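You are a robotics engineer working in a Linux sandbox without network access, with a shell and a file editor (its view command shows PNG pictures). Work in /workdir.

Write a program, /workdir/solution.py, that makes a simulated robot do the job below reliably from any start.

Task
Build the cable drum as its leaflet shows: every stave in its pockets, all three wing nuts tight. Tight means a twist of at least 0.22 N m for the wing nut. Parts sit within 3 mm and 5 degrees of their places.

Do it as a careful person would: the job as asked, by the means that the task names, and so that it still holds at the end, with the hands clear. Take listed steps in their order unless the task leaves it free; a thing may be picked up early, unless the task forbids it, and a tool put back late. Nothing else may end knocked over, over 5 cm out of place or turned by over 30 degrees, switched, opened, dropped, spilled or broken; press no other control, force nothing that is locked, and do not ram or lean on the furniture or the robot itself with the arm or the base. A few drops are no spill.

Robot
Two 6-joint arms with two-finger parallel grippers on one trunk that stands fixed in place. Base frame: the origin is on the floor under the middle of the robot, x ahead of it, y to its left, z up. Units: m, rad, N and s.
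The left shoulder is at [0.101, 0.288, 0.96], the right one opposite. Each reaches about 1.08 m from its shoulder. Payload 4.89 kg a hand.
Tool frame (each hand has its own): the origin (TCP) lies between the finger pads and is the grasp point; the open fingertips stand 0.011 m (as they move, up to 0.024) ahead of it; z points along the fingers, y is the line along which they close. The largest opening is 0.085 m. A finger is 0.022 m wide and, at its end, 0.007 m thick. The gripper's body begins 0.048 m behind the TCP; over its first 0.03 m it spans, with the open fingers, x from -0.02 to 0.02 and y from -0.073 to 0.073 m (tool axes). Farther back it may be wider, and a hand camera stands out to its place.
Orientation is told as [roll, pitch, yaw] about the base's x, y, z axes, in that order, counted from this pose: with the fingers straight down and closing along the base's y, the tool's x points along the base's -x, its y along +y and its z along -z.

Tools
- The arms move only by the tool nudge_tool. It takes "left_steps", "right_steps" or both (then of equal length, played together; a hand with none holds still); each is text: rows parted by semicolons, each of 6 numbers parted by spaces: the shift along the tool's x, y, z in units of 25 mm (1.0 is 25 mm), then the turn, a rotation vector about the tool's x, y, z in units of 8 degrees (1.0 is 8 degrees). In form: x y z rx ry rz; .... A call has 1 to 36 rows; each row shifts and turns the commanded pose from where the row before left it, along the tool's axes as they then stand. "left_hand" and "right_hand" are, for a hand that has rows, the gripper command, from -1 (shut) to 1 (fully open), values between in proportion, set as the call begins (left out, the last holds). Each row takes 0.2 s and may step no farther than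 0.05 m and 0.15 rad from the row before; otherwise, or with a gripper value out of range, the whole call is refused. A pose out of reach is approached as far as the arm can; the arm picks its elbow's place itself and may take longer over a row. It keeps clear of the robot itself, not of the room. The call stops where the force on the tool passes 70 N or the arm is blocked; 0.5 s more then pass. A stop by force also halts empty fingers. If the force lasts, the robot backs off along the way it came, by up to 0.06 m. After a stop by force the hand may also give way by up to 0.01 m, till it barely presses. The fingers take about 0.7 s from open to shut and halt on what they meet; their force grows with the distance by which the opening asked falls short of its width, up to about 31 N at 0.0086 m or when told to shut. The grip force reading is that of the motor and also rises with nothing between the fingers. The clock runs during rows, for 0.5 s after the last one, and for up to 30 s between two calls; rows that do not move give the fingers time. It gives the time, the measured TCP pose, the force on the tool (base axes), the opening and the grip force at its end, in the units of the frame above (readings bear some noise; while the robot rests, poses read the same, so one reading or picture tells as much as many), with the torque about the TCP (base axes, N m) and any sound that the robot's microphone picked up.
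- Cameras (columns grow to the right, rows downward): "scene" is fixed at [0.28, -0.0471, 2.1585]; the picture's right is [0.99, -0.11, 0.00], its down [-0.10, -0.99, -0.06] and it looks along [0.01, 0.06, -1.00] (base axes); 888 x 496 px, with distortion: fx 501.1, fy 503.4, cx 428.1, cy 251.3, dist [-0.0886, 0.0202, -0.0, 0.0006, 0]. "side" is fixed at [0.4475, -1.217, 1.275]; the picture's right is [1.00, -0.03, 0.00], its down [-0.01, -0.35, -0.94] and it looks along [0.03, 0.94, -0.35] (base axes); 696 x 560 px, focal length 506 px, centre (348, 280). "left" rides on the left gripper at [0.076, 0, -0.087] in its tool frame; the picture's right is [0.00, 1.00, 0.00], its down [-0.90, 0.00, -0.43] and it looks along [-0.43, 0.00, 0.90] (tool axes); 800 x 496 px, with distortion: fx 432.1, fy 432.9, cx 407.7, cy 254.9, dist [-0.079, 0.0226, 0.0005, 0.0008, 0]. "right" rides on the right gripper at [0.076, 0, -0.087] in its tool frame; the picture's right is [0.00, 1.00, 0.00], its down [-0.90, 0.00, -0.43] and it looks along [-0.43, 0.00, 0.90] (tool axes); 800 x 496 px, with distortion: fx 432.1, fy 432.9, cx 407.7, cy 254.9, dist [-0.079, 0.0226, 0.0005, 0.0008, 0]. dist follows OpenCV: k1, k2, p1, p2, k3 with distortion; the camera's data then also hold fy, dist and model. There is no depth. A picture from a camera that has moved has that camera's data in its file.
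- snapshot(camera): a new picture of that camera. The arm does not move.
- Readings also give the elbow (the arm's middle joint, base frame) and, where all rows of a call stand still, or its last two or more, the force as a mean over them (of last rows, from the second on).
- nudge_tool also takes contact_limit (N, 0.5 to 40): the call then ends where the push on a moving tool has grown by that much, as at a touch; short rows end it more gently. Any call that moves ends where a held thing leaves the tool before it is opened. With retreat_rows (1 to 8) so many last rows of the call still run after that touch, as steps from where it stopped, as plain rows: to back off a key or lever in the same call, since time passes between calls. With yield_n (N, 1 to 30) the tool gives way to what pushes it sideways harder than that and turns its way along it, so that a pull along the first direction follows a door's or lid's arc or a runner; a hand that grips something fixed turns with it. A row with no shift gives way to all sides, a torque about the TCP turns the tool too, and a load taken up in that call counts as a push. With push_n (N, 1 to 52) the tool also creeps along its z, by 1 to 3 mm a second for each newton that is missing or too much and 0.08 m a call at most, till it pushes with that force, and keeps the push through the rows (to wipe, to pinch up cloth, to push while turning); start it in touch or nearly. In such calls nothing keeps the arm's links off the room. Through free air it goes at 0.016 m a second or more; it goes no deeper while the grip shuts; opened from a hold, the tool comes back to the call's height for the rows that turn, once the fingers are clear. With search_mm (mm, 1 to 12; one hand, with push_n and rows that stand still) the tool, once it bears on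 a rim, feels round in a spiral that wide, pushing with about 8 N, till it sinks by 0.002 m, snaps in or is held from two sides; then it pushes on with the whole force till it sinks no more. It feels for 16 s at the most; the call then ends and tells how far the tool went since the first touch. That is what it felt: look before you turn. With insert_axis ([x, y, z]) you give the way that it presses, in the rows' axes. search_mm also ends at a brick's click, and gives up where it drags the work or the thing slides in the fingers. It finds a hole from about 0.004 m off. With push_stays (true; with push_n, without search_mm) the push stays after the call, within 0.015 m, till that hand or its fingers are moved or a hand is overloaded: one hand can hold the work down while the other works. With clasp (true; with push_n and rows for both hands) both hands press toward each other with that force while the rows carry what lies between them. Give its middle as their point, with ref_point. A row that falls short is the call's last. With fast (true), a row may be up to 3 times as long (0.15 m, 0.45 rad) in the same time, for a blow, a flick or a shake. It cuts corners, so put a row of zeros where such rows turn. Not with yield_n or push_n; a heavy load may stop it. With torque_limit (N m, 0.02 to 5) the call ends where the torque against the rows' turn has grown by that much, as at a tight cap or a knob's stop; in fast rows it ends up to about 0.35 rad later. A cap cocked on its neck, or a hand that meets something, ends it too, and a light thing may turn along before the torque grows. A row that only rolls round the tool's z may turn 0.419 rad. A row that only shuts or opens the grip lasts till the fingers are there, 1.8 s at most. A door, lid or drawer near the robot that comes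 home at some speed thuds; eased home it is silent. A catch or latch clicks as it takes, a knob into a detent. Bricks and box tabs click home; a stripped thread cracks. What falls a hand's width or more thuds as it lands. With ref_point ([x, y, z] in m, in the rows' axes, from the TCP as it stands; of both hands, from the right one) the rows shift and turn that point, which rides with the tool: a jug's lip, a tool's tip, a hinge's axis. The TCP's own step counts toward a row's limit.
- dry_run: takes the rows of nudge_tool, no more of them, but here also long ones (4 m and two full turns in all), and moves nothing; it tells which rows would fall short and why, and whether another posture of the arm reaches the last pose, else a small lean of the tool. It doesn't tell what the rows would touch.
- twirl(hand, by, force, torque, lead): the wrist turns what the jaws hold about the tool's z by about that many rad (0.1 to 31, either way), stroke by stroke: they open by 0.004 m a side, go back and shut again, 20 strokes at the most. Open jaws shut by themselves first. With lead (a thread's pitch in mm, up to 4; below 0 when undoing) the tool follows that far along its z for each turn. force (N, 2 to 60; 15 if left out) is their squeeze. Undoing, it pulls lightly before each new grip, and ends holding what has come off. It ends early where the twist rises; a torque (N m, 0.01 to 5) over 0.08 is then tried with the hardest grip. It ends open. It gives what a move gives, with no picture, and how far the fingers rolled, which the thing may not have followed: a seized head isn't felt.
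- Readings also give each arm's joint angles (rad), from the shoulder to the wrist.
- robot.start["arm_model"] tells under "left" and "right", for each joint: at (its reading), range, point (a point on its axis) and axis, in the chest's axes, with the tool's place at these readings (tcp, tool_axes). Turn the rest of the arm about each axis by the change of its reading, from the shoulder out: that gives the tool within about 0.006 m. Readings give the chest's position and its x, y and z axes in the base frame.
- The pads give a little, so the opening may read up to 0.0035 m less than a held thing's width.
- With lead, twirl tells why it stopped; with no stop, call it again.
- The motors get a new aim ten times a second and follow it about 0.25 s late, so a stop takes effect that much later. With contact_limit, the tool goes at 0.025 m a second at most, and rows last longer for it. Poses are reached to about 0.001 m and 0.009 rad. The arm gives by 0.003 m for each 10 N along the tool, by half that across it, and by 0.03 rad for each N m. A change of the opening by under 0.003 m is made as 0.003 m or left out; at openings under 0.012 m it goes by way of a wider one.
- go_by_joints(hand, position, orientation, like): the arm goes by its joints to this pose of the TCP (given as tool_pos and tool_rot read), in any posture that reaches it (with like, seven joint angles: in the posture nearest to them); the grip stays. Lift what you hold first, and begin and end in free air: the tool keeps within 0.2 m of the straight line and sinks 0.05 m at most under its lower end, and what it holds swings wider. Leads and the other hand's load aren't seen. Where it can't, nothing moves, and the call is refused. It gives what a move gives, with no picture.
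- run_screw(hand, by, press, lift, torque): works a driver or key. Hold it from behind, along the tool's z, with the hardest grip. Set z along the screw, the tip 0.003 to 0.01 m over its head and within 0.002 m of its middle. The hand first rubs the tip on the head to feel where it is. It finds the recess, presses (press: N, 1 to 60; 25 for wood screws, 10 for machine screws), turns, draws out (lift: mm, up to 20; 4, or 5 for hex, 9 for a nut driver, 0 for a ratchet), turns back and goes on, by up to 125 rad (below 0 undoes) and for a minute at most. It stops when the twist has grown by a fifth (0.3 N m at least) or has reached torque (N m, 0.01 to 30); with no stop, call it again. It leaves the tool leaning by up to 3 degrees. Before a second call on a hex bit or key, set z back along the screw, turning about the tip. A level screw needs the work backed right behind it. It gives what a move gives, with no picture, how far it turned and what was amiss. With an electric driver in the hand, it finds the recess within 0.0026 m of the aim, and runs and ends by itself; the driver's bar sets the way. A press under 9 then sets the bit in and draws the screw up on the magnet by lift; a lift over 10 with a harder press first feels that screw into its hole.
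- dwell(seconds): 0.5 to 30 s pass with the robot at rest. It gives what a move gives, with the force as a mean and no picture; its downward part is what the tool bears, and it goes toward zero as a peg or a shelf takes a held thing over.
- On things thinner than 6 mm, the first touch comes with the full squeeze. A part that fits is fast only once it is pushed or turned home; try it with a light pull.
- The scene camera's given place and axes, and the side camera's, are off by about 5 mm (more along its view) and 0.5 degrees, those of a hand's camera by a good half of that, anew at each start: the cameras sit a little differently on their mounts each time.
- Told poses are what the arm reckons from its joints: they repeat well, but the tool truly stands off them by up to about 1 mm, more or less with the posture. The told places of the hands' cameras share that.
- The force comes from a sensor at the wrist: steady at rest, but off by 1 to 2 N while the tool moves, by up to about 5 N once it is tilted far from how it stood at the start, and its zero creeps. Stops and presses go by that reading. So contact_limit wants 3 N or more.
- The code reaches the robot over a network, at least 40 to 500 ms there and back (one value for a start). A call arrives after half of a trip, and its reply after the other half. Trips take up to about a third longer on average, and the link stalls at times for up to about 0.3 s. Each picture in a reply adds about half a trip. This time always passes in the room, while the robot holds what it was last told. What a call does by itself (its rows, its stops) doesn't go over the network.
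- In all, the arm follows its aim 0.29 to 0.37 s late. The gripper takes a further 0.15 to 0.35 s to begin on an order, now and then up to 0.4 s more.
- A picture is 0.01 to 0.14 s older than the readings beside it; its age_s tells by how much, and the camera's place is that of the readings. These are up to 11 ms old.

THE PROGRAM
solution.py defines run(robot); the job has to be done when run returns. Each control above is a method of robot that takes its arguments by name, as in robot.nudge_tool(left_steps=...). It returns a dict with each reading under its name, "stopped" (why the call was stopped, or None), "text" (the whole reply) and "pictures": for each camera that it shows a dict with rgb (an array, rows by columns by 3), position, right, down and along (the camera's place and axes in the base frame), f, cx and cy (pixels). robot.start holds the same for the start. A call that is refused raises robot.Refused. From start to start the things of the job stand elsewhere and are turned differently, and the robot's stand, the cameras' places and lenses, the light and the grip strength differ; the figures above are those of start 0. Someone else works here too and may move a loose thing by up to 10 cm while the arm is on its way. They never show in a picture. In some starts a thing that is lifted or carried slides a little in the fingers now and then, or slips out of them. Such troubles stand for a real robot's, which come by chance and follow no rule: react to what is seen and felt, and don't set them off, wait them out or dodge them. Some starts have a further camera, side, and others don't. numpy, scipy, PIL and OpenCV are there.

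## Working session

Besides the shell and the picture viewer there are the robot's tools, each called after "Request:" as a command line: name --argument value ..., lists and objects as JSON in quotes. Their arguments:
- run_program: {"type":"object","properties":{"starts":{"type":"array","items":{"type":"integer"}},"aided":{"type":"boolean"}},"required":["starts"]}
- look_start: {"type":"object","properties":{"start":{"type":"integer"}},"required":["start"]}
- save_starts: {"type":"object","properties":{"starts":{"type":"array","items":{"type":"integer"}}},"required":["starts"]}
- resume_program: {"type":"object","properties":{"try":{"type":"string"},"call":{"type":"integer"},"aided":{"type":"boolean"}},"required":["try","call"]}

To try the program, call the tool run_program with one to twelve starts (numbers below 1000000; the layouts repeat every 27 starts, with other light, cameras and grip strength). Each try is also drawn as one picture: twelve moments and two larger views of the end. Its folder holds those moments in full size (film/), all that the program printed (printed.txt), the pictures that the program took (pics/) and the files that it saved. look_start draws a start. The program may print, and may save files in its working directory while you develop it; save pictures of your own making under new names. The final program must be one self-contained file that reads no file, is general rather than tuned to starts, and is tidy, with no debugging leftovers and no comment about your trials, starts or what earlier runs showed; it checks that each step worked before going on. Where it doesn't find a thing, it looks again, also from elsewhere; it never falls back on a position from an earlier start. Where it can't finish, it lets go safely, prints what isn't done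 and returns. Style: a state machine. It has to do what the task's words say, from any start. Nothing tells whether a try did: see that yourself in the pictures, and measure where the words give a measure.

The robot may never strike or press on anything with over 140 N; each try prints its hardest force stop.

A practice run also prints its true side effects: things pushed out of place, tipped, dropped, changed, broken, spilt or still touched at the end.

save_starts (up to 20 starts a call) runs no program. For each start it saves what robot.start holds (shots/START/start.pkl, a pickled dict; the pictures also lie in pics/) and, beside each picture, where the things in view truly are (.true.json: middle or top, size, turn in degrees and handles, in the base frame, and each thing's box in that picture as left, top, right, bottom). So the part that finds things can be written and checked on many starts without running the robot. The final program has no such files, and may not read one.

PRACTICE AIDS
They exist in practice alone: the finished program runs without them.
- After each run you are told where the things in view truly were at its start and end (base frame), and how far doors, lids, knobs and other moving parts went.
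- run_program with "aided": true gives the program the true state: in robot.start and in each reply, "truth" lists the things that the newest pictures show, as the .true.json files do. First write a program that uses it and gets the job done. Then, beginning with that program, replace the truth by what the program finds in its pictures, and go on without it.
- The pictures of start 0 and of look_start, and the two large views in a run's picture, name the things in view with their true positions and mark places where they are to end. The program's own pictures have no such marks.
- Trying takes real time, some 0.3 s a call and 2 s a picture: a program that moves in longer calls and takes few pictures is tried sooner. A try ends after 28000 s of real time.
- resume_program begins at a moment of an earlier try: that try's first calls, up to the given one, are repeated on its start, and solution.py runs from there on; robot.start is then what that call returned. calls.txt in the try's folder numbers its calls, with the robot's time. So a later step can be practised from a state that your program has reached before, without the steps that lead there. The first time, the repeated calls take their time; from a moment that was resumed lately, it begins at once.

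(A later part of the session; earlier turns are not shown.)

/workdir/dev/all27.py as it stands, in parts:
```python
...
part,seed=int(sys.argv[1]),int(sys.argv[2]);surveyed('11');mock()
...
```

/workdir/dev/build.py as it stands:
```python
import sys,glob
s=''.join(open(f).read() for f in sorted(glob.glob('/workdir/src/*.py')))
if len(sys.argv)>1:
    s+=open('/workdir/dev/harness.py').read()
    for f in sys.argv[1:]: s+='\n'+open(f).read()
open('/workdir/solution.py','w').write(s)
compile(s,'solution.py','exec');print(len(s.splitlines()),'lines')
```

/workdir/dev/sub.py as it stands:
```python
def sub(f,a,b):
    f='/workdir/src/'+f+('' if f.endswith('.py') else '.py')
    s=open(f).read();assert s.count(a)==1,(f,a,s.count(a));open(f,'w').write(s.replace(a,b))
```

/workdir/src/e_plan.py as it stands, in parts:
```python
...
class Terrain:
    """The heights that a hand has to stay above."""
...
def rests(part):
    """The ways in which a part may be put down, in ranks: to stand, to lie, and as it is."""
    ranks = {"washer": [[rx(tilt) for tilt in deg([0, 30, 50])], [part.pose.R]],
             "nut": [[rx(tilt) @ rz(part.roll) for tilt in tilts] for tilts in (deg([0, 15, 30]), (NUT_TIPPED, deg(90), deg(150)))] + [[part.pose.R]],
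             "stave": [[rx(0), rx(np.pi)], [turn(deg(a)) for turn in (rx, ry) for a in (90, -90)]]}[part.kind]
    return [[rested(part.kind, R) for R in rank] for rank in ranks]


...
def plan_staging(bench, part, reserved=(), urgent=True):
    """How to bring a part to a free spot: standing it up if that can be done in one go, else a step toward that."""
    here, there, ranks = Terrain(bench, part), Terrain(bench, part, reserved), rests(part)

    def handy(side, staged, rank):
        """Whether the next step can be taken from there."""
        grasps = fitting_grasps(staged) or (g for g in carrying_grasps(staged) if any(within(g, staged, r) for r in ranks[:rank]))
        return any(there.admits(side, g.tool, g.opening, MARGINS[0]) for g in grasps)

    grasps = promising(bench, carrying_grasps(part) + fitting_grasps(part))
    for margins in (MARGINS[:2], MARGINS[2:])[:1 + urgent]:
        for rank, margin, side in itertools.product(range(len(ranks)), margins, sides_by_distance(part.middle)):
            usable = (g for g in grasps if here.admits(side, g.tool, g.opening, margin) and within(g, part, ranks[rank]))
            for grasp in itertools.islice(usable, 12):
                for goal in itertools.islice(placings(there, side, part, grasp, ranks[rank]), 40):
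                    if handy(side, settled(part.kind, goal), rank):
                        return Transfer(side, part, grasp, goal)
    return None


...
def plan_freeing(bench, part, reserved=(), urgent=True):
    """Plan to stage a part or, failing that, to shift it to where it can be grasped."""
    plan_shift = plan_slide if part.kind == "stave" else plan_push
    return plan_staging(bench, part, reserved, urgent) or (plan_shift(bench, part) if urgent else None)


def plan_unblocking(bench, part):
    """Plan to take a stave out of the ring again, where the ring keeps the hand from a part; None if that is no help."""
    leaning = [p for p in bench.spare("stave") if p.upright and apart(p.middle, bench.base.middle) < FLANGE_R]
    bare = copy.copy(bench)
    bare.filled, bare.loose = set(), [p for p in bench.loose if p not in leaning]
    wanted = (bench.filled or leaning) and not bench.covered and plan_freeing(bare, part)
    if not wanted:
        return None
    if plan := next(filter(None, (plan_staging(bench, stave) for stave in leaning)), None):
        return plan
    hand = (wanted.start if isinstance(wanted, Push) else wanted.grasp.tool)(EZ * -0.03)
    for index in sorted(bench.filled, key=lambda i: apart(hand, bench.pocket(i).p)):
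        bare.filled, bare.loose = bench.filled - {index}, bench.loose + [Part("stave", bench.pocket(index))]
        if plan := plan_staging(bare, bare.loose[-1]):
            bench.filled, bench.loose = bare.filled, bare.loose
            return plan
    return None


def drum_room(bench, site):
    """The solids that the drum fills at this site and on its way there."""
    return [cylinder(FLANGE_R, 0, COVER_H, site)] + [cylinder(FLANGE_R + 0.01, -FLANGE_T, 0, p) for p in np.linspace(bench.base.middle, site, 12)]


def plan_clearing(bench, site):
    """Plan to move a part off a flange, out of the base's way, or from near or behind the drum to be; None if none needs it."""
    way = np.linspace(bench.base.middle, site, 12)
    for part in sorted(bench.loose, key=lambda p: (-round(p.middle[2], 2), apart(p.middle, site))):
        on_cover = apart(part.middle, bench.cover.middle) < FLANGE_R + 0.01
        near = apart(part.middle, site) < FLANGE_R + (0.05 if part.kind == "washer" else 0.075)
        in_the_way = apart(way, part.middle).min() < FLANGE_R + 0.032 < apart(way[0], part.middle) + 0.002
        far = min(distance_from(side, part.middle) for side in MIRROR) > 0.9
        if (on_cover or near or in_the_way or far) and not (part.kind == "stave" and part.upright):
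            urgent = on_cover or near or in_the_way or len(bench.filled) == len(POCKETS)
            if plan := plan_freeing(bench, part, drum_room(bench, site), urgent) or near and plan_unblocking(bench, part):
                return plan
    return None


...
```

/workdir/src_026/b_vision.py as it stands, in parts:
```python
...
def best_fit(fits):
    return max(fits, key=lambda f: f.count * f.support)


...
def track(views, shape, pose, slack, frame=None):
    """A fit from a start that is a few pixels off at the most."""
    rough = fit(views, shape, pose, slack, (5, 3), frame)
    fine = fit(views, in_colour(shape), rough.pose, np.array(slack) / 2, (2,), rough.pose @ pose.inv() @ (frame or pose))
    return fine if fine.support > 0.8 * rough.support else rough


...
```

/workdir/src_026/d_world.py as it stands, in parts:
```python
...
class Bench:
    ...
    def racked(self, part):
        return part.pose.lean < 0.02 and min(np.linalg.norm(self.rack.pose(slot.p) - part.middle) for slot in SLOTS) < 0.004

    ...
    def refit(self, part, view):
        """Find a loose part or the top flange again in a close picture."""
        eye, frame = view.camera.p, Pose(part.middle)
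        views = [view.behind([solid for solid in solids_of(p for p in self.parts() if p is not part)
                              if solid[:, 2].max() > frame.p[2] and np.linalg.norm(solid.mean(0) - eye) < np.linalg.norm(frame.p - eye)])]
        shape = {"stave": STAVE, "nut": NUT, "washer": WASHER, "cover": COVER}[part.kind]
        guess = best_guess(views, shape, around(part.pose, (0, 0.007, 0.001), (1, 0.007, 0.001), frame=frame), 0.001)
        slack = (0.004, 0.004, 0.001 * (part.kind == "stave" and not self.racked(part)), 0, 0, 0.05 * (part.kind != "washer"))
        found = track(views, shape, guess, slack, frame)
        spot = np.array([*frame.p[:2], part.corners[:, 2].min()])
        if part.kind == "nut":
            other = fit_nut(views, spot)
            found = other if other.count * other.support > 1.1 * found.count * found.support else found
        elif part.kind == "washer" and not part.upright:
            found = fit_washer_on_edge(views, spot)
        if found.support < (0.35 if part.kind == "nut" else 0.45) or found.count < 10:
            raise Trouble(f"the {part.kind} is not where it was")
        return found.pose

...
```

View /workdir/v/a.png

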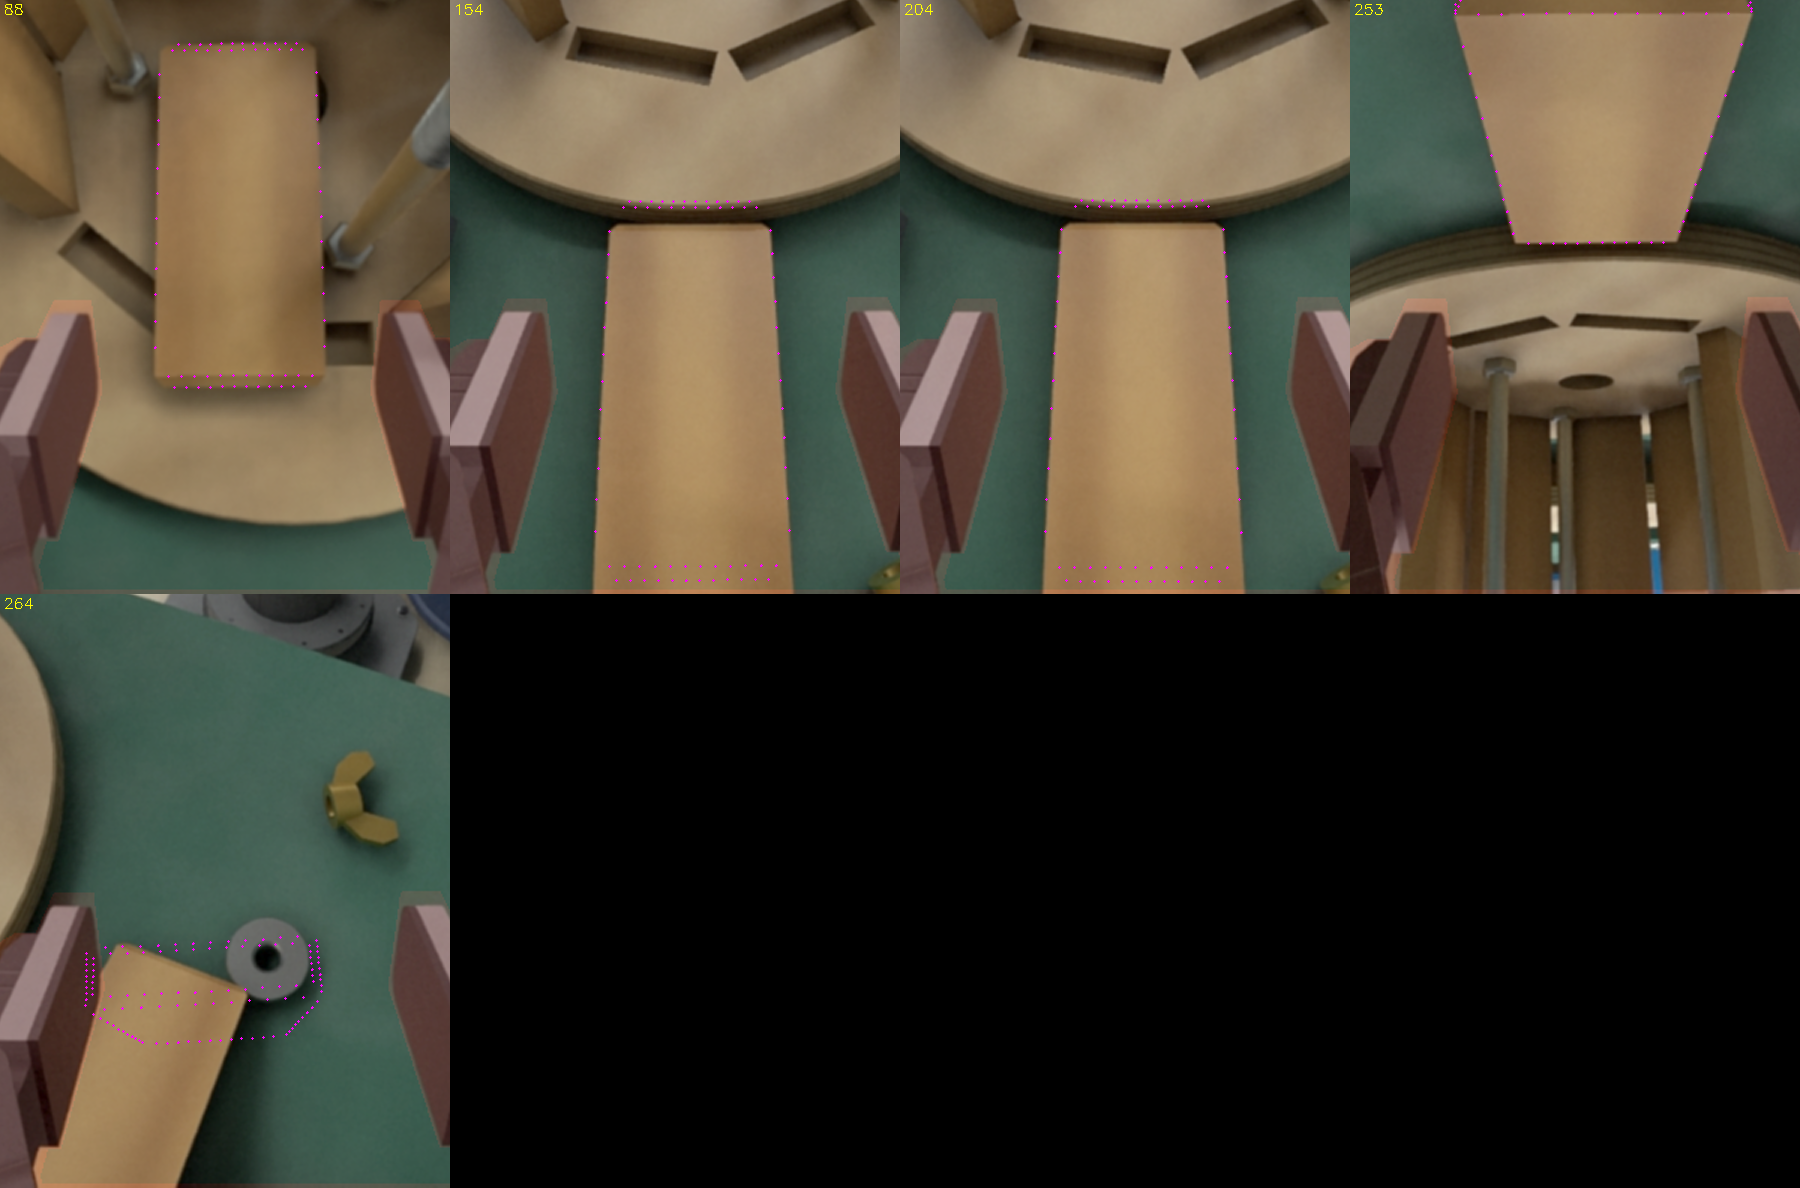

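```bash
cd /workdir && export OMP_NUM_THREADS=1 && python3 - <<'E'
exec(open('dev/sub.py').read())
sub('d_world','''        found = track(views, shape, guess, slack, frame)
        spot =''','''        found = best_fit(track(views, shape, start, slack, frame) for start in (guess, part.pose))
        spot =''')
sub('e_plan','''    here, there, ranks = Terrain(bench, part), Terrain(bench, part, reserved), rests(part)
''','''    here, ranks = Terrain(bench, part), rests(part)
    there = Terrain(bench, None if part.kind == "stave" else part, reserved)        # a stave may hide something
''')
sub('e_plan','def plan_unblocking(bench, part):','def plan_unblocking(bench, part, reserved):')
sub('e_plan','(plan_staging(bench, stave) for stave in leaning)','(plan_staging(bench, stave, reserved) for stave in leaning)')
sub('e_plan','plan_staging(bare, bare.loose[-1]):','plan_staging(bare, bare.loose[-1], reserved):')
sub('e_plan','''    way = np.linspace(bench.base.middle, site, 12)
    for part''','''    way, reserved = np.linspace(bench.base.middle, site, 12), drum_room(bench, site)
    for part''')
sub('e_plan','''        if (on_cover or near or in_the_way or far) and not (part.kind == "stave" and part.upright):
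''','''        standing = part.kind == "stave" and part.upright
        if in_the_way and not bench.racked(part) or (on_cover or near or far) and not standing:
''')
sub('e_plan','''plan_freeing(bench, part, drum_room(bench, site), urgent) or near and plan_unblocking(bench, part):''','''plan_freeing(bench, part, reserved, urgent) or near and plan_unblocking(bench, part, reserved):''')
E
(python3 dev/mc4.py 0 30 > /tmp/m1.txt; python3 dev/all27.py 0 5 > /tmp/a0.txt 2>&1 ) & (python3 dev/mc4.py 30 60 > /tmp/m2.txt; python3 dev/all27.py 1 5 > /tmp/a1.txt 2>&1); wait; cat /tmp/m1.txt /tmp/m2.txt | grep "BAD\|^0 "; cat /tmp/a0.txt /tmp/a1.txt | cut -c1-14 | tr '\n' ' '
```

```text
0 real 7 r 18 s s SLIDE ok t-45 w46 o58 5s
2 lean 3 r 34 s BAD 8s
7 lean 7 r 52 BAD 2s
35 lean 7 r 39 s s s s s BAD 29s
36 lean 5 r 40 s s s BAD 18s
2 ok  t 820 re 4 ok  t 847 re 6 ok  t 850 re 8 ok  t 853 re 10 ok  t 863 r 12 ok  t 810 r 14 ok  t 885 r 16 ok  t 846 r 18 ok  t 827 r 20 ok  t 863 r 22 ok  t 861 r 24 ok  t 861 r 26 ok  t 871 r 1 ok  t 831 re 3 ok  t 844 re 5 ok  t 866 re 7 ok  t 822 re 9 ok  t 876 re 11 ok  t 834 r 13 ok  t 882 r 15 ok  t 860 r 17 ok  t 804 r 19 ok  t 874 r 21 ok  t 891 r 23 ok  t 910 r 25 ok  t 875 r 
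```

```bash
cd /workdir && python3 dev/build.py && rm -rf src_028 && cp -r src src_028 && md5sum solution.py && python3 -m pyflakes solution.py 2>&1 | head
```

```text
2205 lines
7468fa54c7b1e09e1f2f8cd139057a01  solution.py
python3.13: No module named pyflakes
```

Request:
run_program --starts '[135,136,137,138,139,140,141,142,143,144,145,146]' --aided false

```text
start 135: the program ran to its end; ended at 1523 s after 711 calls; force stops 0; side effects: none; picture: runs/028_start135/film.png
truly, at the start (base frame, m): bolted drum flange middle [0.794, -0.058, 0.806], turned 12.0 degrees; bushed drum flange middle [0.81, -0.355, 0.783], turned -90.0 degrees; drum stave middle [0.82, 0.163, 0.796], turned -90.0 degrees; drum stave middle [0.82, 0.235, 0.796], turned -90.0 degrees; drum stave middle [0.82, 0.307, 0.796], turned -90.0 degrees; drum stave middle [0.875, 0.163, 0.796], turned -90.0 degrees; drum stave middle [0.875, 0.235, 0.796], turned -90.0 degrees; drum stave middle [0.875, 0.307, 0.796], turned -90.0 degrees; drum stave middle [0.93, 0.163, 0.796], turned -90.0 degrees; drum stave middle [0.93, 0.235, 0.796], turned -90.0 degrees; drum stave middle [0.93, 0.307, 0.796], turned -90.0 degrees; thick washer middle [0.706, 0.179, 0.744], turned -144.0 degrees; thick washer middle [0.762, 0.193, 0.744], turned 95.0 degrees; thick washer middle [1.008, 0.323, 0.744], turned -87.0 degrees; wing nut middle [0.756, 0.272, 0.748], turned -17.0 degrees; wing nut middle [0.708, 0.351, 0.748], turned -126.0 degrees
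truly, at the end (base frame, m): bolted drum flange middle [0.751, -0.002, 0.806], turned 30.0 degrees; bushed drum flange middle [0.752, -0.002, 0.854], turned 31.0 degrees; drum stave middle [0.739, -0.076, 0.797], turned 170.0 degrees; drum stave middle [0.822, 0.024, 0.797], turned -70.0 degrees; drum stave middle [0.693, 0.046, 0.797], turned -129.0 degrees; drum stave middle [0.79, -0.066, 0.797], turned -149.0 degrees; drum stave middle [0.788, 0.064, 0.797], turned -29.0 degrees; drum stave middle [0.676, -0.003, 0.797], turned -89.0 degrees; drum stave middle [0.822, -0.027, 0.797], turned -109.0 degrees; drum stave middle [0.738, 0.072, 0.797], turned 11.0 degrees; drum stave middle [0.694, -0.051, 0.797], turned -49.0 degrees; thick washer middle [0.727, -0.045, 0.858], turned 67.0 degrees; thick washer middle [0.726, 0.041, 0.858], turned -55.0 degrees; thick washer middle [0.802, -0.002, 0.858], turned -67.0 degrees; wing nut middle [0.726, 0.041, 0.872], turned 94.0 degrees; wing nut middle [0.727, -0.045, 0.872], turned -28.0 degrees
PICK: the fingers missed the washer
SET_COVER: the cover does not go into its place
SET_COVER: the cover does not go into its place
The drum is built.

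start 136: the program did not end by itself; ended at 799 s after 321 calls; force stops 0; side effects: none; picture: runs/028_start136/film.png
truly, at the start (base frame, m): bolted drum flange middle [0.789, -0.087, 0.806], turned -180.0 degrees; bushed drum flange middle [0.81, -0.355, 0.783], turned -90.0 degrees; drum stave middle [0.82, 0.163, 0.796], turned -90.0 degrees; drum stave middle [0.82, 0.235, 0.796], turned -90.0 degrees; drum stave middle [0.82, 0.307, 0.796], turned -90.0 degrees; drum stave middle [0.875, 0.163, 0.796], turned -90.0 degrees; drum stave middle [0.875, 0.235, 0.796], turned -90.0 degrees; drum stave middle [0.875, 0.307, 0.796], turned -90.0 degrees; drum stave middle [0.93, 0.163, 0.796], turned -90.0 degrees; drum stave middle [0.93, 0.235, 0.796], turned -90.0 degrees; drum stave middle [0.93, 0.307, 0.796], turned -90.0 degrees; thick washer middle [0.677, 0.247, 0.744], turned 46.0 degrees; thick washer middle [0.77, 0.229, 0.744], turned 152.0 degrees; thick washer middle [0.914, 0.09, 0.744], turned 109.0 degrees; wing nut middle [0.625, -0.2, 0.748], turned 97.0 degrees; wing nut middle [0.719, 0.103, 0.748], turned 59.0 degrees
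truly, at the end (base frame, m): bolted drum flange middle [0.741, -0.009, 0.806], turned 163.0 degrees; bushed drum flange middle [0.81, -0.355, 0.783], turned -90.0 degrees; drum stave middle [0.793, -0.063, 0.797], turned -136.0 degrees; drum stave middle [0.804, 0.032, 0.797], turned -57.0 degrees; drum stave middle [0.674, 0.025, 0.797], turned -117.0 degrees; drum stave middle [0.746, -0.083, 0.797], turned 3.0 degrees; drum stave middle [0.763, 0.063, 0.797], turned -17.0 degrees; drum stave middle [0.668, -0.026, 0.797], turned -77.0 degrees; drum stave middle [0.816, -0.018, 0.797], turned -97.0 degrees; drum stave middle [0.712, 0.06, 0.797], turned 23.0 degrees; drum stave middle [0.696, -0.069, 0.797], turned 143.0 degrees; thick washer middle [0.677, 0.247, 0.744], turned 46.0 degrees; thick washer middle [0.77, 0.229, 0.744], turned 152.0 degrees; thick washer middle [0.698, 0.314, 0.744], turned 132.0 degrees; wing nut middle [0.625, -0.2, 0.748], turned 97.0 degrees; wing nut middle [0.708, 0.198, 0.75], turned 69.0 degrees
SET_STAVE: the stave has slipped
STAGE: the stave is not where it was

start 137: the program ran to its end; ended at 1295 s after 562 calls; force stops 0; side effects: none; picture: runs/028_start137/film.png
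truly, at the start (base frame, m): bolted drum flange middle [0.792, -0.055, 0.806], turned 74.0 degrees; bushed drum flange middle [0.81, -0.355, 0.783], turned -90.0 degrees; drum stave middle [0.82, 0.163, 0.796], turned -90.0 degrees; drum stave middle [0.82, 0.235, 0.796], turned -90.0 degrees; drum stave middle [0.82, 0.307, 0.796], turned -90.0 degrees; drum stave middle [0.875, 0.163, 0.796], turned -90.0 degrees; drum stave middle [0.875, 0.235, 0.796], turned -90.0 degrees; drum stave middle [0.875, 0.307, 0.796], turned -90.0 degrees; drum stave middle [0.93, 0.163, 0.796], turned -90.0 degrees; drum stave middle [0.93, 0.235, 0.796], turned -90.0 degrees; drum stave middle [0.93, 0.307, 0.796], turned -90.0 degrees; thick washer middle [0.712, 0.193, 0.744], turned 62.0 degrees; thick washer middle [1.066, 0.317, 0.744], turned -16.0 degrees; thick washer middle [0.723, 0.31, 0.744], turned 83.0 degrees; wing nut middle [0.701, 0.373, 0.748], turned -25.0 degrees; wing nut middle [0.617, 0.301, 0.748], turned -180.0 degrees
truly, at the end (base frame, m): bolted drum flange middle [0.748, 0.0, 0.806], turned 72.0 degrees; bushed drum flange middle [0.748, 0.0, 0.854], turned -48.0 degrees; drum stave middle [0.737, -0.075, 0.797], turned 172.0 degrees; drum stave middle [0.818, 0.028, 0.797], turned -68.0 degrees; drum stave middle [0.689, 0.047, 0.797], turned -129.0 degrees; drum stave middle [0.787, -0.064, 0.797], turned -149.0 degrees; drum stave middle [0.783, 0.066, 0.797], turned -28.0 degrees; drum stave middle [0.673, -0.002, 0.797], turned -88.0 degrees; drum stave middle [0.819, -0.024, 0.797], turned -108.0 degrees; drum stave middle [0.732, 0.073, 0.797], turned 12.0 degrees; drum stave middle [0.692, -0.05, 0.797], turned -48.0 degrees; thick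 washer middle [0.785, 0.033, 0.858], turned 162.0 degrees; thick washer middle [0.758, -0.049, 0.858], turned 78.0 degrees; thick washer middle [0.7, 0.015, 0.858], turned -151.0 degrees; wing nut middle [0.7, 0.016, 0.872], turned -13.0 degrees; wing nut middle [0.785, 0.033, 0.872], turned -18.0 degrees
PICK: the nut is not where it was
START_NUT: the nut sits askew in the fingers
START_NUT: the nut sits askew in the fingers
The drum is built.

start 138: the program ran to its end; ended at 1085 s after 505 calls; force stops 0; side effects: none; picture: runs/028_start138/film.png
truly, at the start (base frame, m): bolted drum flange middle [0.858, -0.061, 0.806], turned 96.0 degrees; bushed drum flange middle [0.81, -0.355, 0.783], turned -90.0 degrees; drum stave middle [0.82, 0.163, 0.796], turned -90.0 degrees; drum stave middle [0.82, 0.235, 0.796], turned -90.0 degrees; drum stave middle [0.82, 0.307, 0.796], turned -90.0 degrees; drum stave middle [0.875, 0.163, 0.796], turned -90.0 degrees; drum stave middle [0.875, 0.235, 0.796], turned -90.0 degrees; drum stave middle [0.875, 0.307, 0.796], turned -90.0 degrees; drum stave middle [0.93, 0.163, 0.796], turned -90.0 degrees; drum stave middle [0.93, 0.235, 0.796], turned -90.0 degrees; drum stave middle [0.93, 0.307, 0.796], turned -90.0 degrees; thick washer middle [0.638, 0.218, 0.744], turned 69.0 degrees; thick washer middle [0.646, -0.13, 0.744], turned -47.0 degrees; thick washer middle [0.993, 0.174, 0.744], turned 69.0 degrees; wing nut middle [0.722, 0.107, 0.748], turned -172.0 degrees; wing nut middle [0.867, 0.117, 0.748], turned -9.0 degrees
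truly, at the end (base frame, m): bolted drum flange middle [0.744, -0.009, 0.806], turned 67.0 degrees; bushed drum flange middle [0.744, -0.01, 0.854], turned -53.0 degrees; drum stave middle [0.728, -0.083, 0.797], turned -13.0 degrees; drum stave middle [0.816, 0.013, 0.797], turned -72.0 degrees; drum stave middle [0.689, 0.042, 0.797], turned -133.0 degrees; drum stave middle [0.778, -0.076, 0.797], turned 28.0 degrees; drum stave middle [0.784, 0.054, 0.797], turned -33.0 degrees; drum stave middle [0.669, -0.006, 0.797], turned -92.0 degrees; drum stave middle [0.813, -0.039, 0.797], turned -112.0 degrees; drum stave middle [0.734, 0.065, 0.797], turned 8.0 degrees; drum stave middle [0.684, -0.055, 0.797], turned -52.0 degrees; thick washer middle [0.698, 0.01, 0.858], turned -79.0 degrees; thick washer middle [0.784, 0.021, 0.858], turned 14.0 degrees; thick washer middle [0.75, -0.059, 0.858], turned 164.0 degrees; wing nut middle [0.783, 0.021, 0.872], turned 103.0 degrees; wing nut middle [0.698, 0.01, 0.872], turned 154.0 degrees
The drum is built.

start 139: the program ran to its end; ended at 1143 s after 553 calls; force stops 0; side effects: none; picture: runs/028_start139/film.png
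truly, at the start (base frame, m): bolted drum flange middle [0.845, -0.031, 0.806], turned -104.0 degrees; bushed drum flange middle [0.81, -0.355, 0.783], turned -90.0 degrees; drum stave middle [0.82, 0.163, 0.796], turned -90.0 degrees; drum stave middle [0.82, 0.235, 0.796], turned -90.0 degrees; drum stave middle [0.82, 0.307, 0.796], turned -90.0 degrees; drum stave middle [0.875, 0.163, 0.796], turned -90.0 degrees; drum stave middle [0.875, 0.235, 0.796], turned -90.0 degrees; drum stave middle [0.875, 0.307, 0.796], turned -90.0 degrees; drum stave middle [0.93, 0.163, 0.796], turned -90.0 degrees; drum stave middle [0.93, 0.235, 0.796], turned -90.0 degrees; drum stave middle [0.93, 0.307, 0.796], turned -90.0 degrees; thick washer middle [0.728, 0.194, 0.744], turned 110.0 degrees; thick washer middle [0.639, -0.08, 0.744], turned 151.0 degrees; thick washer middle [0.676, 0.259, 0.744], turned -166.0 degrees; wing nut middle [0.807, 0.426, 0.748], turned 37.0 degrees; wing nut middle [0.635, 0.315, 0.748], turned -168.0 degrees
truly, at the end (base frame, m): bolted drum flange middle [0.751, 0.003, 0.806], turned -73.0 degrees; bushed drum flange middle [0.751, 0.002, 0.854], turned -73.0 degrees; drum stave middle [0.76, -0.072, 0.797], turned 7.0 degrees; drum stave middle [0.81, 0.048, 0.797], turned -53.0 degrees; drum stave middle [0.682, 0.032, 0.797], turned -113.0 degrees; drum stave middle [0.805, -0.049, 0.797], turned -133.0 degrees; drum stave middle [0.768, 0.075, 0.797], turned -13.0 degrees; drum stave middle [0.678, -0.019, 0.797], turned -73.0 degrees; drum stave middle [0.826, -0.002, 0.797], turned -93.0 degrees; drum stave middle [0.717, 0.07, 0.797], turned 27.0 degrees; drum stave middle [0.709, -0.06, 0.797], turned 147.0 degrees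; thick washer middle [0.799, 0.018, 0.858], turned -141.0 degrees; thick washer middle [0.714, 0.038, 0.858], turned -164.0 degrees; thick washer middle [0.739, -0.046, 0.858], turned 114.0 degrees; wing nut middle [0.739, -0.046, 0.872], turned -55.0 degrees; wing nut middle [0.714, 0.037, 0.872], turned -27.0 degrees
SET_STAVE: the stave has slipped
PICK: the stave has slipped
SET_STAVE: the stave has slipped
The drum is built.

start 140: the program ran to its end; ended at 1114 s after 522 calls; force stops 0; side effects: none; picture: runs/028_start140/film.png
truly, at the start (base frame, m): bolted drum flange middle [0.784, -0.068, 0.806], turned -84.0 degrees; bushed drum flange middle [0.81, -0.355, 0.783], turned -90.0 degrees; drum stave middle [0.82, 0.163, 0.796], turned -90.0 degrees; drum stave middle [0.82, 0.235, 0.796], turned -90.0 degrees; drum stave middle [0.82, 0.307, 0.796], turned -90.0 degrees; drum stave middle [0.875, 0.163, 0.796], turned -90.0 degrees; drum stave middle [0.875, 0.235, 0.796], turned -90.0 degrees; drum stave middle [0.875, 0.307, 0.796], turned -90.0 degrees; drum stave middle [0.93, 0.163, 0.796], turned -90.0 degrees; drum stave middle [0.93, 0.235, 0.796], turned -90.0 degrees; drum stave middle [0.93, 0.307, 0.796], turned -90.0 degrees; thick washer middle [0.746, 0.225, 0.744], turned 52.0 degrees; thick washer middle [0.763, 0.37, 0.744], turned 114.0 degrees; thick washer middle [1.049, 0.148, 0.744], turned -80.0 degrees; wing nut middle [0.791, 0.107, 0.748], turned -166.0 degrees; wing nut middle [0.671, 0.203, 0.748], turned 59.0 degrees
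truly, at the end (base frame, m): bolted drum flange middle [0.744, -0.006, 0.806], turned -86.0 degrees; bushed drum flange middle [0.744, -0.006, 0.854], turned -86.0 degrees; drum stave middle [0.737, -0.08, 0.797], turned 174.0 degrees; drum stave middle [0.813, 0.025, 0.797], turned -66.0 degrees; drum stave middle [0.683, 0.038, 0.797], turned -126.0 degrees; drum stave middle [0.786, -0.068, 0.797], turned -145.0 degrees; drum stave middle [0.776, 0.062, 0.797], turned -26.0 degrees; drum stave middle [0.669, -0.012, 0.797], turned -86.0 degrees; drum stave middle [0.816, -0.026, 0.797], turned -106.0 degrees; drum stave middle [0.726, 0.066, 0.797], turned 14.0 degrees; drum stave middle [0.69, -0.058, 0.797], turned -46.0 degrees; thick washer middle [0.794, -0.002, 0.858], turned 86.0 degrees; thick washer middle [0.716, 0.036, 0.858], turned -152.0 degrees; thick washer middle [0.722, -0.05, 0.858], turned 42.0 degrees; wing nut middle [0.716, 0.035, 0.872], turned -26.0 degrees; wing nut middle [0.794, -0.002, 0.872], turned -13.0 degrees
STAGE: the nut has slipped
RECOVER: the nut is not where it was
The drum is built.

start 141: the program ran to its end; ended at 1048 s after 500 calls; force stops 0; side effects: none; picture: runs/028_start141/film.png
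truly, at the start (base frame, m): bolted drum flange middle [0.882, -0.052, 0.806], turned 179.0 degrees; bushed drum flange middle [0.81, -0.355, 0.783], turned -90.0 degrees; drum stave middle [0.82, 0.163, 0.796], turned -90.0 degrees; drum stave middle [0.82, 0.235, 0.796], turned -90.0 degrees; drum stave middle [0.82, 0.307, 0.796], turned -90.0 degrees; drum stave middle [0.875, 0.163, 0.796], turned -90.0 degrees; drum stave middle [0.875, 0.235, 0.796], turned -90.0 degrees; drum stave middle [0.875, 0.307, 0.796], turned -90.0 degrees; drum stave middle [0.93, 0.163, 0.796], turned -90.0 degrees; drum stave middle [0.93, 0.235, 0.796], turned -90.0 degrees; drum stave middle [0.93, 0.307, 0.796], turned -90.0 degrees; thick washer middle [0.679, 0.022, 0.744], turned 145.0 degrees; thick washer middle [0.689, 0.124, 0.744], turned 180.0 degrees; thick washer middle [0.678, 0.178, 0.744], turned -105.0 degrees; wing nut middle [0.751, 0.119, 0.748], turned -64.0 degrees; wing nut middle [0.695, -0.057, 0.748], turned 164.0 degrees
truly, at the end (base frame, m): bolted drum flange middle [0.743, -0.009, 0.806], turned -177.0 degrees; bushed drum flange middle [0.744, -0.01, 0.854], turned -57.0 degrees; drum stave middle [0.721, -0.081, 0.797], turned -17.0 degrees; drum stave middle [0.817, 0.007, 0.797], turned -77.0 degrees; drum stave middle [0.693, 0.046, 0.797], turned -137.0 degrees; drum stave middle [0.772, -0.079, 0.797], turned 23.0 degrees; drum stave middle [0.789, 0.05, 0.797], turned -37.0 degrees; drum stave middle [0.669, 0.0, 0.797], turned -97.0 degrees; drum stave middle [0.81, -0.044, 0.797], turned -117.0 degrees; drum stave middle [0.74, 0.065, 0.797], turned 3.0 degrees; drum stave middle [0.68, -0.051, 0.797], turned -57.0 degrees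; thick washer middle [0.699, 0.014, 0.858], turned -26.0 degrees; thick washer middle [0.746, -0.059, 0.858], turned -95.0 degrees; thick washer middle [0.785, 0.017, 0.858], turned -13.0 degrees; wing nut middle [0.699, 0.013, 0.872], turned 106.0 degrees; wing nut middle [0.785, 0.018, 0.872], turned -162.0 degrees
The drum is built.

start 142: the program ran to its end; ended at 1343 s after 535 calls; force stops 0; side effects: none; picture: runs/028_start142/film.png
truly, at the start (base frame, m): bolted drum flange middle [0.831, -0.072, 0.806], turned -85.0 degrees; bushed drum flange middle [0.81, -0.355, 0.783], turned -90.0 degrees; drum stave middle [0.82, 0.163, 0.796], turned -90.0 degrees; drum stave middle [0.82, 0.235, 0.796], turned -90.0 degrees; drum stave middle [0.82, 0.307, 0.796], turned -90.0 degrees; drum stave middle [0.875, 0.163, 0.796], turned -90.0 degrees; drum stave middle [0.875, 0.235, 0.796], turned -90.0 degrees; drum stave middle [0.875, 0.307, 0.796], turned -90.0 degrees; drum stave middle [0.93, 0.163, 0.796], turned -90.0 degrees; drum stave middle [0.93, 0.235, 0.796], turned -90.0 degrees; drum stave middle [0.93, 0.307, 0.796], turned -90.0 degrees; thick washer middle [1.089, 0.265, 0.744], turned 110.0 degrees; thick washer middle [0.706, 0.348, 0.744], turned -156.0 degrees; thick washer middle [0.682, 0.256, 0.744], turned 19.0 degrees; wing nut middle [0.617, 0.201, 0.748], turned -31.0 degrees; wing nut middle [0.731, 0.175, 0.748], turned -45.0 degrees
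truly, at the end (base frame, m): bolted drum flange middle [0.748, -0.001, 0.806], turned -74.0 degrees; bushed drum flange middle [0.748, -0.001, 0.854], turned -74.0 degrees; drum stave middle [0.757, -0.075, 0.797], turned -174.0 degrees; drum stave middle [0.808, 0.044, 0.797], turned -54.0 degrees; drum stave middle [0.679, 0.03, 0.797], turned -114.0 degrees; drum stave middle [0.802, -0.052, 0.797], turned -134.0 degrees; drum stave middle [0.766, 0.072, 0.797], turned -14.0 degrees; drum stave middle [0.676, -0.022, 0.797], turned -74.0 degrees; drum stave middle [0.823, -0.005, 0.797], turned -93.0 degrees; drum stave middle [0.715, 0.066, 0.797], turned 26.0 degrees; drum stave middle [0.706, -0.063, 0.797], turned 146.0 degrees; thick washer middle [0.737, -0.049, 0.858], turned 132.0 degrees; thick washer middle [0.712, 0.034, 0.858], turned -50.0 degrees; thick washer middle [0.797, 0.013, 0.858], turned 66.0 degrees; wing nut middle [0.737, -0.049, 0.872], turned -39.0 degrees; wing nut middle [0.796, 0.013, 0.872], turned 161.0 degrees
PICK: the washer is not where it was
The drum is built.

start 143: the program ran to its end; ended at 1057 s after 495 calls; force stops 0; side effects: none; picture: runs/028_start143/film.png
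truly, at the start (base frame, m): bolted drum flange middle [0.846, -0.067, 0.806], turned -101.0 degrees; bushed drum flange middle [0.81, -0.355, 0.783], turned -90.0 degrees; drum stave middle [0.82, 0.163, 0.796], turned -90.0 degrees; drum stave middle [0.82, 0.235, 0.796], turned -90.0 degrees; drum stave middle [0.82, 0.307, 0.796], turned -90.0 degrees; drum stave middle [0.875, 0.163, 0.796], turned -90.0 degrees; drum stave middle [0.875, 0.235, 0.796], turned -90.0 degrees; drum stave middle [0.875, 0.307, 0.796], turned -90.0 degrees; drum stave middle [0.93, 0.163, 0.796], turned -90.0 degrees; drum stave middle [0.93, 0.235, 0.796], turned -90.0 degrees; drum stave middle [0.93, 0.307, 0.796], turned -90.0 degrees; thick washer middle [0.656, -0.186, 0.744], turned 106.0 degrees; thick washer middle [0.667, 0.12, 0.744], turned 124.0 degrees; thick washer middle [1.053, 0.295, 0.744], turned 11.0 degrees; wing nut middle [0.737, 0.143, 0.748], turned -105.0 degrees; wing nut middle [0.705, 0.349, 0.748], turned -20.0 degrees
truly, at the end (base frame, m): bolted drum flange middle [0.754, 0.002, 0.806], turned -74.0 degrees; bushed drum flange middle [0.754, 0.002, 0.854], turned -74.0 degrees; drum stave middle [0.762, -0.073, 0.797], turned -174.0 degrees; drum stave middle [0.814, 0.045, 0.797], turned -54.0 degrees; drum stave middle [0.685, 0.032, 0.797], turned -114.0 degrees; drum stave middle [0.808, -0.05, 0.797], turned -134.0 degrees; drum stave middle [0.772, 0.074, 0.797], turned -14.0 degrees; drum stave middle [0.681, -0.019, 0.797], turned -74.0 degrees; drum stave middle [0.829, -0.004, 0.797], turned -94.0 degrees; drum stave middle [0.721, 0.069, 0.797], turned 26.0 degrees; drum stave middle [0.712, -0.061, 0.797], turned 146.0 degrees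; thick washer middle [0.802, 0.016, 0.858], turned 129.0 degrees; thick washer middle [0.718, 0.037, 0.858], turned -22.0 degrees; thick washer middle [0.742, -0.047, 0.858], turned 144.0 degrees; wing nut middle [0.717, 0.036, 0.872], turned 154.0 degrees; wing nut middle [0.742, -0.047, 0.872], turned -30.0 degrees
The drum is built.

start 144: the program ran to its end; ended at 1365 s after 563 calls; force stops 0; side effects: none; picture: runs/028_start144/film.png
truly, at the start (base frame, m): bolted drum flange middle [0.748, -0.08, 0.806], turned 86.0 degrees; bushed drum flange middle [0.81, -0.355, 0.783], turned -90.0 degrees; drum stave middle [0.82, 0.163, 0.796], turned -90.0 degrees; drum stave middle [0.82, 0.235, 0.796], turned -90.0 degrees; drum stave middle [0.82, 0.307, 0.796], turned -90.0 degrees; drum stave middle [0.875, 0.163, 0.796], turned -90.0 degrees; drum stave middle [0.875, 0.235, 0.796], turned -90.0 degrees; drum stave middle [0.875, 0.307, 0.796], turned -90.0 degrees; drum stave middle [0.93, 0.163, 0.796], turned -90.0 degrees; drum stave middle [0.93, 0.235, 0.796], turned -90.0 degrees; drum stave middle [0.93, 0.307, 0.796], turned -90.0 degrees; thick washer middle [0.662, 0.112, 0.744], turned 120.0 degrees; thick washer middle [0.769, 0.412, 0.744], turned 56.0 degrees; thick washer middle [0.998, 0.198, 0.744], turned -59.0 degrees; wing nut middle [0.711, 0.424, 0.748], turned -40.0 degrees; wing nut middle [0.745, 0.21, 0.748], turned -119.0 degrees
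truly, at the end (base frame, m): bolted drum flange middle [0.745, -0.005, 0.806], turned 99.0 degrees; bushed drum flange middle [0.745, -0.006, 0.854], turned -141.0 degrees; drum stave middle [0.769, -0.077, 0.797], turned -161.0 degrees; drum stave middle [0.794, 0.051, 0.797], turned -41.0 degrees; drum stave middle [0.671, 0.008, 0.797], turned -101.0 degrees; drum stave middle [0.809, -0.044, 0.797], turned -121.0 degrees; drum stave middle [0.746, 0.069, 0.797], turned -1.0 degrees; drum stave middle [0.679, -0.042, 0.797], turned -61.0 degrees; drum stave middle [0.819, 0.006, 0.797], turned -81.0 degrees; drum stave middle [0.697, 0.053, 0.797], turned -141.0 degrees; drum stave middle [0.718, -0.076, 0.797], turned 159.0 degrees; thick washer middle [0.762, 0.041, 0.858], turned -133.0 degrees; thick washer middle [0.776, -0.044, 0.858], turned 150.0 degrees; thick washer middle [0.695, -0.014, 0.858], turned 30.0 degrees; wing nut middle [0.695, -0.013, 0.872], turned 149.0 degrees; wing nut middle [0.763, 0.041, 0.872], turned -9.0 degrees
START_NUT: the nut sits askew in the fingers
STAGE: the nut has slipped
RECOVER: the nut is not where it was
The drum is built.

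start 145: the program ran to its end; ended at 1040 s after 496 calls; force stops 0; side effects: none; picture: runs/028_start145/film.png
truly, at the start (base frame, m): bolted drum flange middle [0.786, -0.047, 0.806], turned 102.0 degrees; bushed drum flange middle [0.81, -0.355, 0.783], turned -90.0 degrees; drum stave middle [0.82, 0.163, 0.796], turned -90.0 degrees; drum stave middle [0.82, 0.235, 0.796], turned -90.0 degrees; drum stave middle [0.82, 0.307, 0.796], turned -90.0 degrees; drum stave middle [0.875, 0.163, 0.796], turned -90.0 degrees; drum stave middle [0.875, 0.235, 0.796], turned -90.0 degrees; drum stave middle [0.875, 0.307, 0.796], turned -90.0 degrees; drum stave middle [0.93, 0.163, 0.796], turned -90.0 degrees; drum stave middle [0.93, 0.235, 0.796], turned -90.0 degrees; drum stave middle [0.93, 0.307, 0.796], turned -90.0 degrees; thick washer middle [0.777, 0.406, 0.744], turned 126.0 degrees; thick washer middle [0.968, 0.041, 0.744], turned -166.0 degrees; thick washer middle [0.98, 0.2, 0.744], turned 102.0 degrees; wing nut middle [0.643, 0.195, 0.748], turned 16.0 degrees; wing nut middle [0.72, 0.341, 0.748], turned -179.0 degrees
truly, at the end (base frame, m): bolted drum flange middle [0.748, -0.003, 0.806], turned 123.0 degrees; bushed drum flange middle [0.748, -0.003, 0.854], turned -118.0 degrees; drum stave middle [0.751, -0.078, 0.797], turned 2.0 degrees; drum stave middle [0.812, 0.037, 0.797], turned -58.0 degrees; drum stave middle [0.682, 0.032, 0.797], turned -118.0 degrees; drum stave middle [0.799, -0.058, 0.797], turned -138.0 degrees; drum stave middle [0.771, 0.069, 0.797], turned -18.0 degrees; drum stave middle [0.675, -0.018, 0.797], turned -78.0 degrees; drum stave middle [0.823, -0.012, 0.797], turned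 -97.0 degrees; drum stave middle [0.72, 0.067, 0.797], turned 22.0 degrees; drum stave middle [0.702, -0.062, 0.797], turned 142.0 degrees; thick washer middle [0.706, -0.029, 0.858], turned -142.0 degrees; thick washer middle [0.746, 0.048, 0.858], turned -44.0 degrees; thick washer middle [0.793, -0.026, 0.858], turned -141.0 degrees; wing nut middle [0.746, 0.047, 0.872], turned 158.0 degrees; wing nut middle [0.706, -0.03, 0.872], turned -53.0 degrees
The drum is built.

start 146: the program ran to its end; ended at 1155 s after 458 calls; force stops 0; side effects: none; picture: runs/028_start146/film.png
truly, at the start (base frame, m): bolted drum flange middle [0.852, 0.019, 0.806], turned -87.0 degrees; bushed drum flange middle [0.81, -0.255, 0.783], turned -90.0 degrees; drum stave middle [0.82, 0.263, 0.796], turned -90.0 degrees; drum stave middle [0.82, 0.335, 0.796], turned -90.0 degrees; drum stave middle [0.82, 0.407, 0.796], turned -90.0 degrees; drum stave middle [0.875, 0.263, 0.796], turned -90.0 degrees; drum stave middle [0.875, 0.335, 0.796], turned -90.0 degrees; drum stave middle [0.875, 0.407, 0.796], turned -90.0 degrees; drum stave middle [0.93, 0.263, 0.796], turned -90.0 degrees; drum stave middle [0.93, 0.335, 0.796], turned -90.0 degrees; drum stave middle [0.93, 0.407, 0.796], turned -90.0 degrees; thick washer middle [0.732, 0.224, 0.744], turned -173.0 degrees; thick washer middle [0.678, 0.263, 0.744], turned 144.0 degrees; thick washer middle [0.752, 0.4, 0.744], turned -10.0 degrees; wing nut middle [0.762, 0.522, 0.748], turned 73.0 degrees; wing nut middle [0.677, 0.424, 0.748], turned 115.0 degrees
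truly, at the end (base frame, m): bolted drum flange middle [0.736, 0.016, 0.806], turned -98.0 degrees; bushed drum flange middle [0.736, 0.017, 0.854], turned -98.0 degrees; drum stave middle [0.712, -0.055, 0.797], turned -18.0 degrees; drum stave middle [0.81, 0.031, 0.797], turned -78.0 degrees; drum stave middle [0.686, 0.072, 0.797], turned -138.0 degrees; drum stave middle [0.764, -0.054, 0.797], turned 22.0 degrees; drum stave middle [0.783, 0.075, 0.797], turned -38.0 degrees; drum stave middle [0.661, 0.027, 0.797], turned -98.0 degrees; drum stave middle [0.802, -0.02, 0.797], turned -118.0 degrees; drum stave middle [0.734, 0.091, 0.797], turned 2.0 degrees; drum stave middle [0.672, -0.023, 0.797], turned -58.0 degrees; thick washer middle [0.786, 0.009, 0.858], turned -152.0 degrees; thick washer middle [0.718, 0.063, 0.858], turned -105.0 degrees; thick washer middle [0.705, -0.022, 0.858], turned 73.0 degrees; wing nut middle [0.705, -0.023, 0.872], turned -35.0 degrees; wing nut middle [0.717, 0.063, 0.872], turned -13.0 degrees
The drum is built.
```

```bash
cd /workdir; ls -la runs/028_start136; cat runs/028_start136/printed.txt; tail -30 runs/028_start136/calls.txt | tr '\n' ';'; ls -la --time-style=full-iso runs/028_start136/pics | tail -8;  ls runs/028_start136/pics/*.png | xargs -n1 basename | sed 's/.png//' | tr '\n' ' '
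```

```text
total 1512
drwxr-xr-x   4 agent agent    4096 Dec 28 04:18 .
drwxr-xr-x 116 agent agent    4096 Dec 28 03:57 ..
-rw-r--r--   1 agent agent    7087 Jan  1  1970 calls.txt
drwxr-xr-x   2 agent agent    4096 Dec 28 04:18 film
-rw-r--r--   1 agent agent 1403175 Jan  1  1970 film.png
drwxr-xr-x   2 agent agent    4096 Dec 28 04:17 pics
-rw-r--r--   1 agent agent      70 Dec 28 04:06 printed.txt
-rw-r--r--   1 agent agent  112214 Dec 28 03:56 solution.py
SET_STAVE: the stave has slipped
STAGE: the stave is not where it was
292 738.3 s nudge_tool;293 738.7 s snapshot;294 742.1 s nudge_tool;295 744.0 s nudge_tool;296 746.0 s nudge_tool;297 751.6 s nudge_tool;298 752.0 s snapshot;299 754.9 s nudge_tool;300 757.0 s nudge_tool;301 759.5 s nudge_tool;302 761.2 s nudge_tool;303 763.3 s nudge_tool;304 768.0 s nudge_tool;305 770.9 s nudge_tool;306 771.4 s snapshot;307 774.1 s nudge_tool;308 774.5 s snapshot;309 777.6 s nudge_tool;310 778.0 s snapshot;311 781.1 s nudge_tool;312 781.5 s snapshot;313 784.8 s nudge_tool;314 787.7 s nudge_tool;315 788.1 s snapshot;316 791.2 s nudge_tool;317 791.6 s snapshot;318 795.1 s nudge_tool;319 795.5 s snapshot;320 798.6 s nudge_tool;321 799.0 s snapshot;-rw-r--r-- 1 agent agent    275 1970-01-01 00:00:00.000000000 +0000 361_left.json
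-rw-r--r-- 1 agent agent 395338 1970-01-01 00:00:00.000000000 +0000 361_left.png
-rw-r--r-- 1 agent agent    270 1970-01-01 00:00:00.000000000 +0000 363_left.json
-rw-r--r-- 1 agent agent 404564 1970-01-01 00:00:00.000000000 +0000 363_left.png
-rw-r--r-- 1 agent agent    276 1970-01-01 00:00:00.000000000 +0000 365_left.json
-rw-r--r-- 1 agent agent 440182 1970-01-01 00:00:00.000000000 +0000 365_left.png
-rw-r--r-- 1 agent agent    272 1970-01-01 00:00:00.000000000 +0000 367_left.json
-rw-r--r-- 1 agent agent 405456 1970-01-01 00:00:00.000000000 +0000 367_left.png
000_left 000_right 000_scene 000_side 004_right 006_right 009_right 013_left 015_left 018_left 020_left 029_right 036_right 044_right 049_left 055_left 063_left 068_left 076_left 083_left 087_right 094_right 098_left 104_left 113_left 125_right 127_right 129_right 131_right 135_left 137_left 139_left 142_left 146_right 148_right 150_right 153_left 156_left 158_left 160_left 164_right 170_right 177_right 180_right 186_right 192_right 196_right 198_right 200_right 203_left 205_left 208_left 210_left 214_right 219_right 228_right 234_right 245_left 251_left 259_left 264_left 276_left 282_left 291_left 297_left 307_left 312_left 321_left 326_left 338_left 343_left 351_right 354_right 356_right 358_right 361_left 363_left 365_left 367_left 
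```

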